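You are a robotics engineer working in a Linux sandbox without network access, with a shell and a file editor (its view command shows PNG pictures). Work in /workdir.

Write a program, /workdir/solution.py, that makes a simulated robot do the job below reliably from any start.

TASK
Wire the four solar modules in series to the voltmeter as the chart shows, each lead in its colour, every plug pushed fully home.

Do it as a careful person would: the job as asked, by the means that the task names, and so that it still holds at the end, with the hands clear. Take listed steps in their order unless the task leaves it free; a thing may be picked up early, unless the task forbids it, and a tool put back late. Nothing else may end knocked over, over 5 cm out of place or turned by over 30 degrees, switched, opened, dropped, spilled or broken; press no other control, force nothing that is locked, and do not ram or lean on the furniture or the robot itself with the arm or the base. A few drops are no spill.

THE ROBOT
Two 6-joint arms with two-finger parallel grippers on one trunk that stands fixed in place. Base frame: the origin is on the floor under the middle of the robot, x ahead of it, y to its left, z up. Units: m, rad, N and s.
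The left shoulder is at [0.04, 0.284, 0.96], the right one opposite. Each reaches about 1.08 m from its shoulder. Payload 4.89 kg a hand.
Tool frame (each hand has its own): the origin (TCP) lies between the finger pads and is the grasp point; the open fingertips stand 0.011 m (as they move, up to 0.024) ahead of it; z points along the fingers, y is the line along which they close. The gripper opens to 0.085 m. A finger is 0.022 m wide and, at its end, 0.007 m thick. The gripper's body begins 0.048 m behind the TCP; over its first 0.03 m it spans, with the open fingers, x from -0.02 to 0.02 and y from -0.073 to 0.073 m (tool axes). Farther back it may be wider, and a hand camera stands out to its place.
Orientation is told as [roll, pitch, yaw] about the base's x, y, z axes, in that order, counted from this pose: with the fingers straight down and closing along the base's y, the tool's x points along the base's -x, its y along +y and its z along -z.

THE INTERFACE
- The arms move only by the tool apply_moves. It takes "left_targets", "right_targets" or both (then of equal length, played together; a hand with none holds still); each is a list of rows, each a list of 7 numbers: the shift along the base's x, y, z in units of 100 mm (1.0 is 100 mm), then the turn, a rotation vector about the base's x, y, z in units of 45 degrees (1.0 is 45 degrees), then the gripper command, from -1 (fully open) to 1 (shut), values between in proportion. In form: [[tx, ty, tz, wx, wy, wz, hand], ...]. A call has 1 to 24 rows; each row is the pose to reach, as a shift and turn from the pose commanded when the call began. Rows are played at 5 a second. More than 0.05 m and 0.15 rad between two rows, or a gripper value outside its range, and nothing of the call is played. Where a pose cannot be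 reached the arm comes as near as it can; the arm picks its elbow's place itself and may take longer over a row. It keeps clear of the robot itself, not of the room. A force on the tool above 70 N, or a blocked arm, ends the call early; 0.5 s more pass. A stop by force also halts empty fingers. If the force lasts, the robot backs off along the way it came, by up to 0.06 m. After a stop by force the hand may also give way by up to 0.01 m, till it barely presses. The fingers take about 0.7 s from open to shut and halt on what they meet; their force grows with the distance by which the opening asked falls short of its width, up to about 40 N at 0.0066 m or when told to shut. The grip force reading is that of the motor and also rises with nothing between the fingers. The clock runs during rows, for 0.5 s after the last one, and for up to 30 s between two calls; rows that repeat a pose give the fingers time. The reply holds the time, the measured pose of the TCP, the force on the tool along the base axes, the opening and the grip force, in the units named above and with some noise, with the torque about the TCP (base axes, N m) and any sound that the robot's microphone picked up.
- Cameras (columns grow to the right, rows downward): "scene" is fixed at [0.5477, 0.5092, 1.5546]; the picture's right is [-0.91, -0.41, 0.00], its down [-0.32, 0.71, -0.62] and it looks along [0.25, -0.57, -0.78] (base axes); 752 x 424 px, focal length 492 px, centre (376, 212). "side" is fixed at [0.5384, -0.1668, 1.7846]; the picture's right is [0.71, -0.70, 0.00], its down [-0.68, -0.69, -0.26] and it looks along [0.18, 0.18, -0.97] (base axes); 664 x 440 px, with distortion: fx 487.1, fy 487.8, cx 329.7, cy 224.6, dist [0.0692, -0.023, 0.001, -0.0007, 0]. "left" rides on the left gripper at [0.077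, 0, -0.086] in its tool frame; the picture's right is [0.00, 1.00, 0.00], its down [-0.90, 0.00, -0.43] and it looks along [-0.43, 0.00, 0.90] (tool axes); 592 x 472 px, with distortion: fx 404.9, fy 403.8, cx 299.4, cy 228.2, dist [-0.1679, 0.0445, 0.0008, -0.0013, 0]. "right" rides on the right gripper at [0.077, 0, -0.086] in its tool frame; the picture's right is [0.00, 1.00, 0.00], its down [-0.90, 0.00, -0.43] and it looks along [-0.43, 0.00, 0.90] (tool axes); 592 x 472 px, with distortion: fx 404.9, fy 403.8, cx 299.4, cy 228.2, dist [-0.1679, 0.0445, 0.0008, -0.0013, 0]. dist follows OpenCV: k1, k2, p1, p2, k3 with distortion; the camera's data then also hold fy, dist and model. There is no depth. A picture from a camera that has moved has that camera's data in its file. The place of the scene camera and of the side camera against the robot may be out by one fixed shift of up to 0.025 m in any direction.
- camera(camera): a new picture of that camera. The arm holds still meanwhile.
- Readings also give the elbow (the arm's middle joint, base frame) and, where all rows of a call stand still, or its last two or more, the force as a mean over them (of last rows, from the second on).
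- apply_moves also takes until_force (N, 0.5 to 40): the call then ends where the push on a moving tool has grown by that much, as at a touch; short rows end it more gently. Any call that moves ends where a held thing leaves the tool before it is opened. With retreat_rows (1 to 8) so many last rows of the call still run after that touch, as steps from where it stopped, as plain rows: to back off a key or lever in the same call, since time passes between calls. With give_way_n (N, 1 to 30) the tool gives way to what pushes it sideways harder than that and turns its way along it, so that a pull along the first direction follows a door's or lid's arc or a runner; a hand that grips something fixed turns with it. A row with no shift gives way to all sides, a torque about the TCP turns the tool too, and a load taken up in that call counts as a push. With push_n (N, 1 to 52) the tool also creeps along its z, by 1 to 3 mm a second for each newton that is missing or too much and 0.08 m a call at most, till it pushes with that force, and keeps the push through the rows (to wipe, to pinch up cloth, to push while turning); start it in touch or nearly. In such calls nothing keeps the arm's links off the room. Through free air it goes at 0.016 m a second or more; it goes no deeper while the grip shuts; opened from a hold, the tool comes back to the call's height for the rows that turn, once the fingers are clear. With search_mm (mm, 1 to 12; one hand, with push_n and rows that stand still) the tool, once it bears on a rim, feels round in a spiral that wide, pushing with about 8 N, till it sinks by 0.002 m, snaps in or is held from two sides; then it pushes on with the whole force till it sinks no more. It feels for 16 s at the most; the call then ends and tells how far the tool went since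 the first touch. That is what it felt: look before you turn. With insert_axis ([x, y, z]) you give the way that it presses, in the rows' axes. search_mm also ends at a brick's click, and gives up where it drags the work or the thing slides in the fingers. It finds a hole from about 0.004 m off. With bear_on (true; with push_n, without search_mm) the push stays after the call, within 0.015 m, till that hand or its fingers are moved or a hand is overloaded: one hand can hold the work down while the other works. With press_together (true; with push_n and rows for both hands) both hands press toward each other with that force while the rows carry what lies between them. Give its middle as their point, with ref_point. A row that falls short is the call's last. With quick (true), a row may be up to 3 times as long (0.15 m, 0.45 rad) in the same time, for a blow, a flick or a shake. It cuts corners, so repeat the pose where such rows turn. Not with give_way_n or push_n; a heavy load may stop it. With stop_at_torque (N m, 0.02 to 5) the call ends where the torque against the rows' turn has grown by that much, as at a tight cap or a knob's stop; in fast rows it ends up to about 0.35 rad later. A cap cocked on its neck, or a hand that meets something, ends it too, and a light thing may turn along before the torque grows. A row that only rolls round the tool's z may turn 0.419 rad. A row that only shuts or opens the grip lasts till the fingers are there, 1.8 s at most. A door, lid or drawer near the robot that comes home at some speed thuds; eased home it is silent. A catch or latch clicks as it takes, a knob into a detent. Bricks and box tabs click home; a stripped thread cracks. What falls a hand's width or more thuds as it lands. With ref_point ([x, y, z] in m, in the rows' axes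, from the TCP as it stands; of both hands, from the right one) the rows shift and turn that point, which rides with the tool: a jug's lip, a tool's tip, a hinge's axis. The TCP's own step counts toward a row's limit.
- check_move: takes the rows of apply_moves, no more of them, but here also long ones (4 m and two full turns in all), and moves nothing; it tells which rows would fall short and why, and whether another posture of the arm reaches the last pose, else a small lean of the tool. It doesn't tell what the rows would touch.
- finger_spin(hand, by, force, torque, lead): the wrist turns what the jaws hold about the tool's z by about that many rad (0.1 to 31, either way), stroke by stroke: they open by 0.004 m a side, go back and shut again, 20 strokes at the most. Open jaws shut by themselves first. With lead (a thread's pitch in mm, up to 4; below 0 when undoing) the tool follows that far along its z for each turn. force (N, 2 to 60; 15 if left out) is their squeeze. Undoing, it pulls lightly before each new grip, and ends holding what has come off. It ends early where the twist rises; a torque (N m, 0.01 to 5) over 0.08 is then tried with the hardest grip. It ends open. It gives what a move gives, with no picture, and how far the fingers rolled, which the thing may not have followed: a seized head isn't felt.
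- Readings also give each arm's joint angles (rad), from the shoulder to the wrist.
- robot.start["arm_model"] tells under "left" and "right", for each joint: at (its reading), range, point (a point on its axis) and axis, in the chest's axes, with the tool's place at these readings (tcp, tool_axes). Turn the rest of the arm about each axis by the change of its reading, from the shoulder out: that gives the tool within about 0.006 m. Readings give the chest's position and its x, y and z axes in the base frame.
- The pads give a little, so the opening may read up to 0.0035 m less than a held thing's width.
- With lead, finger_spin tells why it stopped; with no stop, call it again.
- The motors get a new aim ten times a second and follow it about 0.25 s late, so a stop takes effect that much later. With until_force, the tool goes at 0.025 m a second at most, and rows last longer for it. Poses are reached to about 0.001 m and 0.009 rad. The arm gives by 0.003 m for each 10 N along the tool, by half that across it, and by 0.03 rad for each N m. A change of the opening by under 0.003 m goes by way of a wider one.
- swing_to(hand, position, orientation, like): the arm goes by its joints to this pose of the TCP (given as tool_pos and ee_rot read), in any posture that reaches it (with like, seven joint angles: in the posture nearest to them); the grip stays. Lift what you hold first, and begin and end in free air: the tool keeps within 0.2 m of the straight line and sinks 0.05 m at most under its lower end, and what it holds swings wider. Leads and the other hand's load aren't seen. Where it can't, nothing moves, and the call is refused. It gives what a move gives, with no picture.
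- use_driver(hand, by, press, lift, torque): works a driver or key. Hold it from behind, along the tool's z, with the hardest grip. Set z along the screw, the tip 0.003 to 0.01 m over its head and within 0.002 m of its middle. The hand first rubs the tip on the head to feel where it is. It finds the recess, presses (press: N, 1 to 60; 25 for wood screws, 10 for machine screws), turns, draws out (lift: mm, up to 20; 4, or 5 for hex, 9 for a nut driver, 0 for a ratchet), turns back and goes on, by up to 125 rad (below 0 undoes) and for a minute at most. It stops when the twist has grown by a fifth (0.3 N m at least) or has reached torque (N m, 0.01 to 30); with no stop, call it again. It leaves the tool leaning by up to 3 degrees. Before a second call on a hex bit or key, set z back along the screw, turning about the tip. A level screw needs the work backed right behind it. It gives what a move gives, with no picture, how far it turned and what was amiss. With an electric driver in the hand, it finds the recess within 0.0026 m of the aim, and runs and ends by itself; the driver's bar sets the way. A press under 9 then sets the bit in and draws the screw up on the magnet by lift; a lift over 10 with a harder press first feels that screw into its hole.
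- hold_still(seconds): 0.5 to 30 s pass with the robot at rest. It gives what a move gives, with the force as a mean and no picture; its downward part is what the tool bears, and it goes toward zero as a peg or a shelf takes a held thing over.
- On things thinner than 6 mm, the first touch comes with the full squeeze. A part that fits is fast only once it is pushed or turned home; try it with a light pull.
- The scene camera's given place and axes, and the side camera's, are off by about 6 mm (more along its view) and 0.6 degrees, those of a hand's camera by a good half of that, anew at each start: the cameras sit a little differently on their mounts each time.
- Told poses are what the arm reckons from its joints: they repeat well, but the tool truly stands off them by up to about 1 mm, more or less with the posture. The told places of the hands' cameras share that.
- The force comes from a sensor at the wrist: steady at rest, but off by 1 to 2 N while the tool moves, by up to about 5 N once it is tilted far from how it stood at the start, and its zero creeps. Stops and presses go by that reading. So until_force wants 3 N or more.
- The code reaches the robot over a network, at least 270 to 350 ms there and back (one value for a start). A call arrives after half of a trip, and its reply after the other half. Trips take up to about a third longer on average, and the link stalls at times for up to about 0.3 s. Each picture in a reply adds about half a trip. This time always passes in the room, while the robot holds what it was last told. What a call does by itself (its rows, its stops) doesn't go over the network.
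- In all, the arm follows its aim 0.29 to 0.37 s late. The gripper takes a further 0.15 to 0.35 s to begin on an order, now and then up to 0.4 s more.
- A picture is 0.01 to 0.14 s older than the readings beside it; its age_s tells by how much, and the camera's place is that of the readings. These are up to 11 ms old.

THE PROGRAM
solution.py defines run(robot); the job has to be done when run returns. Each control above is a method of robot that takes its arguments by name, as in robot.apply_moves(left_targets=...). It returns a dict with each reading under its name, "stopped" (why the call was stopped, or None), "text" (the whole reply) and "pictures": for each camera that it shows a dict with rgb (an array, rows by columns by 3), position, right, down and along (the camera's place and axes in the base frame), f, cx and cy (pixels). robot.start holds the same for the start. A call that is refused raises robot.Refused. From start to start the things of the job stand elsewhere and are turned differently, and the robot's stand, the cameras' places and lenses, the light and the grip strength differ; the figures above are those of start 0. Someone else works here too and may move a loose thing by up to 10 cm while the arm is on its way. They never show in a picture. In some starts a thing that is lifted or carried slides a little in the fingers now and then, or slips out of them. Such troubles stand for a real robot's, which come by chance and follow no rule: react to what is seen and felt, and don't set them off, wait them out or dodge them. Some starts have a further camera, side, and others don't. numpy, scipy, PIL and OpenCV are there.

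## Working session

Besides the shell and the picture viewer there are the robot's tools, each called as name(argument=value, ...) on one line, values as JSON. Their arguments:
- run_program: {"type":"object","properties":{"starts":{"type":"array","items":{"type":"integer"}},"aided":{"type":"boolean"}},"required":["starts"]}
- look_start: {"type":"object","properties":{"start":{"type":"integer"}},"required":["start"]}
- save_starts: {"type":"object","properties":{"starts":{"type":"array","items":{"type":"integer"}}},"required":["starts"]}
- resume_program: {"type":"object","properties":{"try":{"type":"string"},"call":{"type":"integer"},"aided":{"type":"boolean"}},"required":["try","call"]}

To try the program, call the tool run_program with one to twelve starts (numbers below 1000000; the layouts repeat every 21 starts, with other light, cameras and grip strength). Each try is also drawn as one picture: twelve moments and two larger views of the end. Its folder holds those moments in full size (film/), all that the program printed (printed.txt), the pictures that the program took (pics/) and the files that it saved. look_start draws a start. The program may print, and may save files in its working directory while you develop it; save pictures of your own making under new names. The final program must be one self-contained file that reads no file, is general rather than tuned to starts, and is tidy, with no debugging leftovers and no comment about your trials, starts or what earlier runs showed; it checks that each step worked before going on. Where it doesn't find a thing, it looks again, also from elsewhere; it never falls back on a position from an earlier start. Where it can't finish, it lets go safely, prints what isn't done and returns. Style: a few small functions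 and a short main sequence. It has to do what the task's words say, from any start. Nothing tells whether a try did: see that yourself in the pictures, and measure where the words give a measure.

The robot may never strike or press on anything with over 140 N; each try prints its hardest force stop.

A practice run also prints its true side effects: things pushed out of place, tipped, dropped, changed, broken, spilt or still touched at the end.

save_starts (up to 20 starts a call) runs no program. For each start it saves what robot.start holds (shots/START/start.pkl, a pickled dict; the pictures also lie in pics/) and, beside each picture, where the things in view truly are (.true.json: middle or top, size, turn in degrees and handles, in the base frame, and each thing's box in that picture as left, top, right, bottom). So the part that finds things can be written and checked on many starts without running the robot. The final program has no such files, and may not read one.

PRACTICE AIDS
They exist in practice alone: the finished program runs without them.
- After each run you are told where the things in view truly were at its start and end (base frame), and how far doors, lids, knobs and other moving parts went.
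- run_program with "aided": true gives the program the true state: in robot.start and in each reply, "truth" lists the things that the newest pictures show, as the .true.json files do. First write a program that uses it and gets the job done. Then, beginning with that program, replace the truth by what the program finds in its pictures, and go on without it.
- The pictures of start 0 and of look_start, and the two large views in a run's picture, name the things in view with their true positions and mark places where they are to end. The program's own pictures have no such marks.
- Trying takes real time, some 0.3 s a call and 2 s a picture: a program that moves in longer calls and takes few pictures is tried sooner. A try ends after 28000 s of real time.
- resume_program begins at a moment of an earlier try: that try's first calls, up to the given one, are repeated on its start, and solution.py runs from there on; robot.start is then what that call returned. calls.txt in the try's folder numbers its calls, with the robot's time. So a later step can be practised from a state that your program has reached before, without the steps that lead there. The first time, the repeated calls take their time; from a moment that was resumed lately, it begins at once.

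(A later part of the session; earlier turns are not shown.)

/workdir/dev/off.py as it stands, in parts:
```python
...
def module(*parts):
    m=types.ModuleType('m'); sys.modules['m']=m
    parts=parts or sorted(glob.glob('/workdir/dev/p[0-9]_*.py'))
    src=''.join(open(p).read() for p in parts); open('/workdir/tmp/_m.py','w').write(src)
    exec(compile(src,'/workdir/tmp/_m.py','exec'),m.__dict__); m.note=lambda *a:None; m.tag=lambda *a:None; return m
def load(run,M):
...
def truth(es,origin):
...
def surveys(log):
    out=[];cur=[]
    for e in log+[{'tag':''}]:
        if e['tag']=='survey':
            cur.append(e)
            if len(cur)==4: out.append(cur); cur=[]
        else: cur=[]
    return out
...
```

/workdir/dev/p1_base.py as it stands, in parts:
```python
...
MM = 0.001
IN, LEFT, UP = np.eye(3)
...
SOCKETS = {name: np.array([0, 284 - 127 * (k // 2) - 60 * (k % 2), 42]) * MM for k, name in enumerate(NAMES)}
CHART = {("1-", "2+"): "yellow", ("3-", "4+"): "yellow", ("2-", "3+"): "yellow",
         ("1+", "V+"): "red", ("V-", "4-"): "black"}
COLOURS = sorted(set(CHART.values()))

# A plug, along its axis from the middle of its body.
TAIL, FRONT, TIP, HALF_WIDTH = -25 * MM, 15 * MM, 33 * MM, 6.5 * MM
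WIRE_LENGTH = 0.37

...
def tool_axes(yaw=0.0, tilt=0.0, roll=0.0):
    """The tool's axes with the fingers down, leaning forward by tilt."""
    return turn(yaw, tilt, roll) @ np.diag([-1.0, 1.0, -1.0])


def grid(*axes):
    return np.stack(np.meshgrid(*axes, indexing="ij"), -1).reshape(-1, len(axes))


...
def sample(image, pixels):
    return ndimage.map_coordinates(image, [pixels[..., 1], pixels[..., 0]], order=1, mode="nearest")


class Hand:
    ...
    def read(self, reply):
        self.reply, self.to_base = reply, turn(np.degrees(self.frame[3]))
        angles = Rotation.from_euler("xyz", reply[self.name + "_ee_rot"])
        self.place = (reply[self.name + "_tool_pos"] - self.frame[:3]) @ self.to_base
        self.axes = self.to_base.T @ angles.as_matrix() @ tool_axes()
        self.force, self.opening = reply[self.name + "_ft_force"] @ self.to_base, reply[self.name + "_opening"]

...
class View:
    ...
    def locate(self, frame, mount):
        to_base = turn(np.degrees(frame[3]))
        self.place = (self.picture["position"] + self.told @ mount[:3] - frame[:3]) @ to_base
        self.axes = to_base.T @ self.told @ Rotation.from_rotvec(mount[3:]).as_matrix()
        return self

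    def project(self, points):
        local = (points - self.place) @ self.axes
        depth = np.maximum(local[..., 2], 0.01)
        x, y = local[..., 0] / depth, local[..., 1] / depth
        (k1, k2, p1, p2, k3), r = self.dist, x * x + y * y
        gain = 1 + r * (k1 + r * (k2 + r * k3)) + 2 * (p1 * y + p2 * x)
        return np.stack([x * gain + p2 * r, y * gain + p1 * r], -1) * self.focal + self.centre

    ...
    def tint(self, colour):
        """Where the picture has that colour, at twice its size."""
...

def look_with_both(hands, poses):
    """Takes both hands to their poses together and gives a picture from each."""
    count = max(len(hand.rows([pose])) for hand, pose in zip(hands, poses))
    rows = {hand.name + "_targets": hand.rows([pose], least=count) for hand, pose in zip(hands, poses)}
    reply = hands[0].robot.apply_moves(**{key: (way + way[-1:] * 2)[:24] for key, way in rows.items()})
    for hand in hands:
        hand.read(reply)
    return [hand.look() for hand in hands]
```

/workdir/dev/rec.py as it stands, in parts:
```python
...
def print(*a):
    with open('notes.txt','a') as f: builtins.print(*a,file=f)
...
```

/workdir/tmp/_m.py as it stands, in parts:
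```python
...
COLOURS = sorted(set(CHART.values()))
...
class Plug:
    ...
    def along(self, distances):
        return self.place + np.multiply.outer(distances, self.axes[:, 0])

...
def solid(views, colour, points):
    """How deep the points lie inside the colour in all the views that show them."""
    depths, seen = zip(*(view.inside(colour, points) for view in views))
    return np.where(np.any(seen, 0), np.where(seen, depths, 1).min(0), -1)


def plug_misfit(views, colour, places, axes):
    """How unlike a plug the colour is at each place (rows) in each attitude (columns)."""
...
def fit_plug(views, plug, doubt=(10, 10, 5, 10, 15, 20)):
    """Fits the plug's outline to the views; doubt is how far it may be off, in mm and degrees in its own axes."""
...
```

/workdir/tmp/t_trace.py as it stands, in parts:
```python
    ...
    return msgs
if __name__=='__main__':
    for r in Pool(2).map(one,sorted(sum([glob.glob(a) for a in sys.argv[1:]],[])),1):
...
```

```bash
cd /workdir && export OMP_NUM_THREADS=1 OPENBLAS_NUM_THREADS=1; grep -c "snap" runs/00[56]*/notes.txt | tr '\n' ' '; grep -c "^ push" runs/00[56]*/notes.txt | cut -d: -f2 | tr '\n' ' '; grep -h "\[call" runs/00[56]*/notes.txt | sed 's/^ *\[call[^]]*\] //; s/[0-9.]\+/N/g' | sort | uniq -c | sort -rn | cut -c1-260 | head -20
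sed -i 's/^WIRE_LENGTH = 0.37/WIRE_LENGTH = 0.39/' dev/p1_base.py
cat > dev/p2_rail.py <<'E'
def find_meter(views):
    """Where the lines of sight to the orange meter meet, or None."""
    normal, moment = np.zeros((3, 3)), np.zeros(3)
    for view in views:
        orange = ndimage.binary_opening(view.tint("orange")[::2, ::2], iterations=3)
        labels, count = ndimage.label(orange)
        if count:
            ray = view.ray(np.argwhere(labels == np.bincount(labels[orange]).argmax()).mean(0)[::-1])
            across = np.eye(3) - np.outer(ray, ray)
            normal, moment = normal + across, moment + across @ view.place
    return np.linalg.solve(normal, moment) if np.linalg.eigvalsh(normal)[0] > 0.01 else None


def find_disc(view, socket, reach):
    """The pixel at the centre of the coloured disc within reach of the socket's place, or None."""
    face, green, pixel = np.array([LEFT, UP]), view.rgb[..., 1], view.project(socket)
    if (pixel < 15).any() or (pixel > view.size - 15).any():
        return None
    span = np.arange(-reach - 13 * MM, reach + 13 * MM, MM / 2)
    points = socket + grid(span, span).reshape(len(span), -1, 2) @ face
    pattern = np.float32(np.hypot(*np.mgrid[-26:27, -26:27]) * MM / 2 > DISC_RADIUS)
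    match = cv2.matchTemplate(np.log(sample(green, view.project(points)) + 0.06), pattern, cv2.TM_CCOEFF_NORMED)
    _, score, _, (column, row) = cv2.minMaxLoc(match)
    centre, angle, radii = points[row + 26, column + 26], np.arange(48) * np.pi / 24, np.arange(6.05, 11, 0.1) * MM
    waves = np.c_[np.cos(angle), np.sin(angle), np.cos(2 * angle), np.sin(2 * angle), np.ones(48)]
    for _ in range(2):
        spokes = sample(green, view.project(centre + (waves[:, :2] @ face)[:, None] * radii[:, None]))
        dark, light = spokes[:, :8].mean(1), spokes[:, -8:].mean(1)
        rim = (6 + 5 * (light - spokes.mean(1)) / np.maximum(light - dark, 0.01)) * MM
        shape = np.linalg.lstsq(waves, rim, rcond=None)[0]
        centre = centre + shape[:2] @ face
    return view.project(centre) if score > 0.75 and np.std(rim - waves @ shape) < 0.25 * MM else None


def calibrate(hand, views, reach):
    """Fits the hand's frame and camera mount to the sockets in its views; gives how many fit well."""
    seen = [(view, socket, find_disc(view.locate(hand.frame, hand.mount), socket, reach))
            for view in views for socket in SOCKETS.values()]

    def misfit(x):
        return np.concatenate([view.locate(x[:4], x[4:]).project(socket) - pixel
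                               for view, socket, pixel in seen if pixel is not None] + [x[3:4], 50 * x[4:]])

    fit = least_squares(misfit, np.r_[hand.frame, hand.mount], x_scale=MM, loss="soft_l1", f_scale=0.5)
    hand.frame, hand.mount = fit.x[:4], fit.x[4:]
    hand.read(hand.reply)
    note("cal", hand.name, (fit.x * 1000).round(2).tolist(), len(fit.fun[:-7]) // 2, np.std(fit.fun[:-7]).round(2)) #DEV
    return np.sum(np.linalg.norm(fit.fun[:-7].reshape(-1, 2), axis=1) < 1)


def find_rail(hands):
    """Finds the meter, then measures the sockets from several sides; False if they aren't found."""
    for x, y, z, tilt in [(0.62, 0.16, 1.02, 25), (0.55, 0.2, 1.08, 25), (0.68, 0.13, 1.05, 15)]:
        for hand in hands:
            hand.frame, hand.mount = np.zeros(4), np.zeros(6)
            hand.read(hand.reply)
        looks = [look_with_both(hands, x, y, z, tilt=tilt)]
        meter = find_meter(looks[0])
        if meter is None:
            continue
        for hand in hands:
            hand.frame = np.append(meter - METER_MIDDLE, 0)
        if min(calibrate(hand, views, 25 * MM) for hand, views in zip(hands, zip(*looks))) < 3:
            continue
        for pose in [(-0.13, 0.15, 0.17, 0, 20, 0), (-0.08, 0.2, 0.09, -30, 20, 0), (-0.08, 0.15, 0.1, 0, 50, 0),
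                     (-0.07, 0.15, 0.1, 30, 25, -25), (-0.05, 0.2, 0.12, 0, 0, 0)]:
            looks.append(look_with_both(hands, *pose))
            fitted = min(calibrate(hand, views, 15 * MM) for hand, views in zip(hands, zip(*looks)))
            if fitted < 2 * len(looks):
                break
        else:
            return True
    return False


E
python - <<'E'
s=open('dev/p1_base.py').read()
s=s.replace('''def look_with_both(hands, poses):
    """Takes both hands to their poses together and gives a picture from each."""
''','''def look_with_both(hands, x, y, z, yaw=0, tilt=0, roll=0):
    """Takes the left hand to this pose and the right to its mirror image, and gives a picture from each."""
    poses = [(np.array([x, y * hand.side, z]), tool_axes(yaw * hand.side, tilt, roll * hand.side)) for hand in hands]
''')
s=s.replace('''COLOURS = sorted(set(CHART.values()))
''','''COLOURS = sorted(set(CHART.values()))
DISC_RADIUS, METER_MIDDLE = 8.5 * MM, np.array([24, 0, 36]) * MM
''')
open('dev/p1_base.py','w').write(s)
E
cat > tmp/t_cal.py <<'E'
import sys; sys.path.insert(0,'dev')
from off import *
M=module()
for d in sorted(sum([glob.glob(a) for a in sys.argv[1:]],[])):
    log,org,view=load(d,M); es=[e for e in log if e['tag']=='cal'][-12:]; vs=[view(e) for e in es]; hands=[view.hand(c) for c in('left','right')]; old=hands[0].frame.copy()
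    for v in vs: v.locate(np.zeros(4),np.zeros(6))
    meter=M.find_meter(vs[:2]); n=[]
    for h in hands: h.frame,h.mount=np.append(meter-M.METER_MIDDLE,0),np.zeros(6)
    for k in range(6):
        n.append([int(M.calibrate(h,vs[i:2*k+2:2],0.015 if k else 0.025)) for i,h in enumerate(hands)])
        if not k: first=[((h.frame[:3]-org)*1000).round() for h in hands]
    print(d[5:].ljust(12),((meter-org)*1000).round(),*first,n[0],n[1],n[-1],'joint',((old-np.r_[org,0])*1000).round(1),*[((h.frame-np.r_[org,0])*1000).round(1) for h in hands])
E
python tmp/t_cal.py 'runs/00[56]*'
```

```text
runs/006_start12/notes.txt:4 runs/006_start14/notes.txt:4 runs/006_start15/notes.txt:4 runs/006_start16/notes.txt:4 runs/006_start18/notes.txt:4 runs/006_start2/notes.txt:3 runs/006_start3/notes.txt:4 runs/006_start5/notes.txt:4 runs/006_start6/notes.txt:4 runs/006_start8/notes.txt:4 4 4 4 4 4 3 4 4 4 4      60 ['head pan, tilt: [N, N]']
     35 ['heard: snap']
      4 ['head pan, tilt: [N, N]', 'heard: snap']
      1 ['stopped in row N (right hand): the held thing left the tool; the commanded pose is now the measured one']
005_start1   [34. -1. 34.] [ 3.  2. -1.] [ 3. -5.  0.] [8, 9] [14, 15] [27, 28] joint [-0.9 -0.3  0.2  0.4] [-0.7  0.3  0.3  1.2] [-1.1 -0.9  0.1  1.2]
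005_start4   [32. -0. 34.] [-0.  2.  1.] [-1. -4.  1.] [8, 9] [14, 15] [27, 28] joint [-0.3 -0.5 -0.3 -1.3] [ 0.3  0.5 -0.4  1. ] [-0.6 -1.5 -0.4  0.3]
006_start12  [17. -3. 41.] [-8. -2.  1.] [ 0. -1. -2.] [8, 8] [14, 15] [27, 27] joint [-1.3  0.  -0.4 -1.2] [-1.3  0.3  0.6 -1.8] [-0.9 -0.4 -1.7 -2.4]
006_start14  [23. -5. 42.] [-4. -4.  3.] [ 7. -2. -2.] [8, 8] [14, 14] [27, 27] joint [-0.6 -1.7 -0.2  3.8] [-1.5 -2.2  0.5  0.2] [ 0.3 -1.2 -0.6 -0.1]
006_start15  [29. -5. 37.] [ 2. -2.  1.] [ 4. -3. -4.] [8, 8] [14, 14] [27, 27] joint [ 0.7 -0.5  0.1  0.8] [ 0.5 -1.2  1.2  0.3] [ 0.8 -0.1 -0.9 -0.3]
006_start16  [24.  5. 38.] [ 1.  4. -2.] [-3.  2.  0.] [8, 8] [14, 14] [29, 27] joint [-0.2  0.8  0.1 -0.2] [-0.3  1.   0.6 -0. ] [ 0.1  0.3 -0.6 -1.5]
006_start18  [20.  2. 35.] [ 4.  1. -5.] [-2. -0.  1.] [7, 9] [13, 15] [27, 28] joint [ 0.3  0.4 -0.2 -3.1] [1.5 0.  0.3 1.6] [-0.7  0.5 -0.4  0.7]
006_start2   [24. -1. 38.] [-1. -1.  4.] [-4. -3. -3.] [8, 9] [14, 15] [27, 28] joint [-0.7 -0.9 -0.1  2.3] [-1.2 -0.4  1.   0.4] [ 0.5 -2.  -1.9 -1.4]
006_start3   [31.  1. 29.] [ 6.  1. -4.] [-4. -4. -7.] [8, 9] [14, 14] [27, 27] joint [-0.6 -0.5 -0.1  1.5] [-0.7 -0.2  0.4  0.9] [-0.3 -0.8 -0.5  0.3]
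006_start5   [22.  3. 40.] [ 7. -1. -0.] [-2.  1. -0.] [6, 10] [12, 16] [25, 29] joint [ 0.1  0.9 -0.2 -3.6] [ 0.9  0.8  0.9 -1. ] [-1.   1.  -1.4  0. ]
006_start6   [ 9.  1. 43.] [-4. -1.  1.] [ 3.  2. -3.] [7, 9] [13, 15] [26, 28] joint [-0.4 -1.3 -0.3  4.3] [-1.5 -1.8  0.1 -0.5] [ 0.4 -0.7 -0.5  1.1]
006_start8   [21.  4. 42.] [ 2.  1. -0.] [-6.  1.  5.] [8, 8] [14, 14] [28, 27] joint [-0.6 -0.3  0.2 -0.2] [-0.1  0.5  0.7  1.4] [-0.9 -1.3 -0.3  1. ]
```

```bash
cd /workdir && for d in runs/006*; do echo -n "$d "; grep -E "^[0-9]+ (left|right)|^ push" $d/notes.txt | sed -E 's/^[0-9]+ (left|right).*-> ([0-9]).*/| \1 \2/; s/^ push \[ *[-0-9.]+ +([-0-9.]+).*/\1/' | tr '\n' ' '; echo; done
```

```text
runs/006_start12 | left 0 -0.8 | right 9 0.1 | right 8 -0.2 | right 7 -0.1 | left 1 
runs/006_start14 | left 0 0.1 | right 9 1.3 | left 1 0.1 | left 2 0.4 | right 8 
runs/006_start15 | right 9 0.6 | left 0 0.3 | left 1 0.4 | left 2 0.1 | right 8 
runs/006_start16 | left 0 -0.9 | right 9 -0.7 | left 1 -1. | left 2 -1.1 | right 8 
runs/006_start18 | left 0 -0.6 | right 9 -0.5 | left 1 -0.9 | left 2 -0.3 | right 8 
runs/006_start2 | left 0 -0. | right 9 -0.3 | right 8 -0.3 | right 7 | left 1 
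runs/006_start3 | right 9 0.3 | left 0 -0.1 | right 8 0.3 | right 7 0.2 | left 1 
runs/006_start5 | right 9 -0.5 | left 0 -1. | left 1 -0.9 | left 2 -1.1 | right 8 
runs/006_start6 | left 0 0.2 | right 9 1.1 | right 8 0.9 | right 7 1.1 | left 1 
runs/006_start8 | right 9 0.1 | left 0 -0.1 | right 8 0.3 | right 7 -0.3 | left 1 
```

```bash
cd /workdir && export OMP_NUM_THREADS=1 OPENBLAS_NUM_THREADS=1; cat > tmp/t_seat.py <<'E'
import sys; sys.path.insert(0,'dev')
from off import *
from multiprocessing import Pool
M=module(); cv2.setNumThreads(1)
def one(d):
    log,org,view=load(d,M); E=[]
    for i,es in enumerate(surveys(log)):
        vs=[view(e) for e in es]; T=truth(es,org)
        for link,c in M.CHART.items():
            for n in link:
                p=M.Plug(c,M.SOCKETS[n]-M.FRONT*M.IN,np.eye(3)); t=[t for t in T if np.linalg.norm(t['place']-p.place)<0.008]
                q=M.fit_plug(vs,p,(5,1,1,.1,1,1)) if t else p
                E.append([M.COLOURS.index(c),len(t),M.plug_misfit(vs,c,p.place[None],p.axes[None]).item(),M.solid(vs,c,p.along(np.arange(-20,10,4)/1000)).mean()*1000,*(q.place-p.place)*1000,(t[0]['place'][0]-p.place[0])*1000 if t else 0])
    return E
if __name__=='__main__':
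    E=np.array(sum(Pool(2).map(one,sorted(sum([glob.glob(a) for a in sys.argv[1:]],[])),1),[]))
    for c in range(3):
        for s in(1,0):
            k=(E[:,0]==c)&(E[:,1]==s); print(M.COLOURS[c],s,k.sum()); print(np.percentile(E[k,2:],[0,5,50,95,100] if s else [0,100],axis=0))
E
python tmp/t_seat.py 'runs/00[56]*'
```

```text
black 1 44
[[ 0.59  3.72 -1.35 -1.53 -0.29  0.2 ]
 [ 0.78  4.11 -0.44 -1.02 -0.09  0.2 ]
 [ 1.22  4.66  1.19 -0.15  0.96  0.2 ]
 [ 2.04  5.05  1.87  0.57  1.33  0.2 ]
 [ 2.67  5.1   2.16  0.65  1.44  0.2 ]]
black 0 112
[[  7.59 -15.96   0.     0.     0.     0.  ]
 [  9.72  -4.61   0.     0.     0.     0.  ]]
red 1 49
[[   0.08 -245.97   -3.25   -0.49   -0.1    -2.8 ]
 [   0.16    5.01    0.11   -0.41    0.17   -0.8 ]
 [   0.38    5.36    0.92    0.13    1.17    0.2 ]
 [   0.71    5.62    1.28    0.77    1.47    0.2 ]
 [   2.78    6.24    1.44    0.89    1.56    0.2 ]]
red 0 107
[[  3.23 -15.47   0.     0.     0.     0.  ]
 [  9.45   3.96   0.     0.     0.     0.  ]]
yellow 1 151
[[ 0.01  4.94 -1.89 -0.68 -0.11 -0.8 ]
 [ 0.04  5.47 -1.58 -0.46 -0.05 -0.8 ]
 [ 0.23  5.94 -0.23 -0.11  0.19  0.2 ]
 [ 0.45  6.34  0.94  0.49  1.12  0.2 ]
 [ 1.17  6.7   1.45  0.84  1.4   0.2 ]]
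yellow 0 317
[[   9.03 -283.05    0.      0.      0.      0.  ]
 [  10.    -27.47    0.      0.      0.      0.  ]]
```

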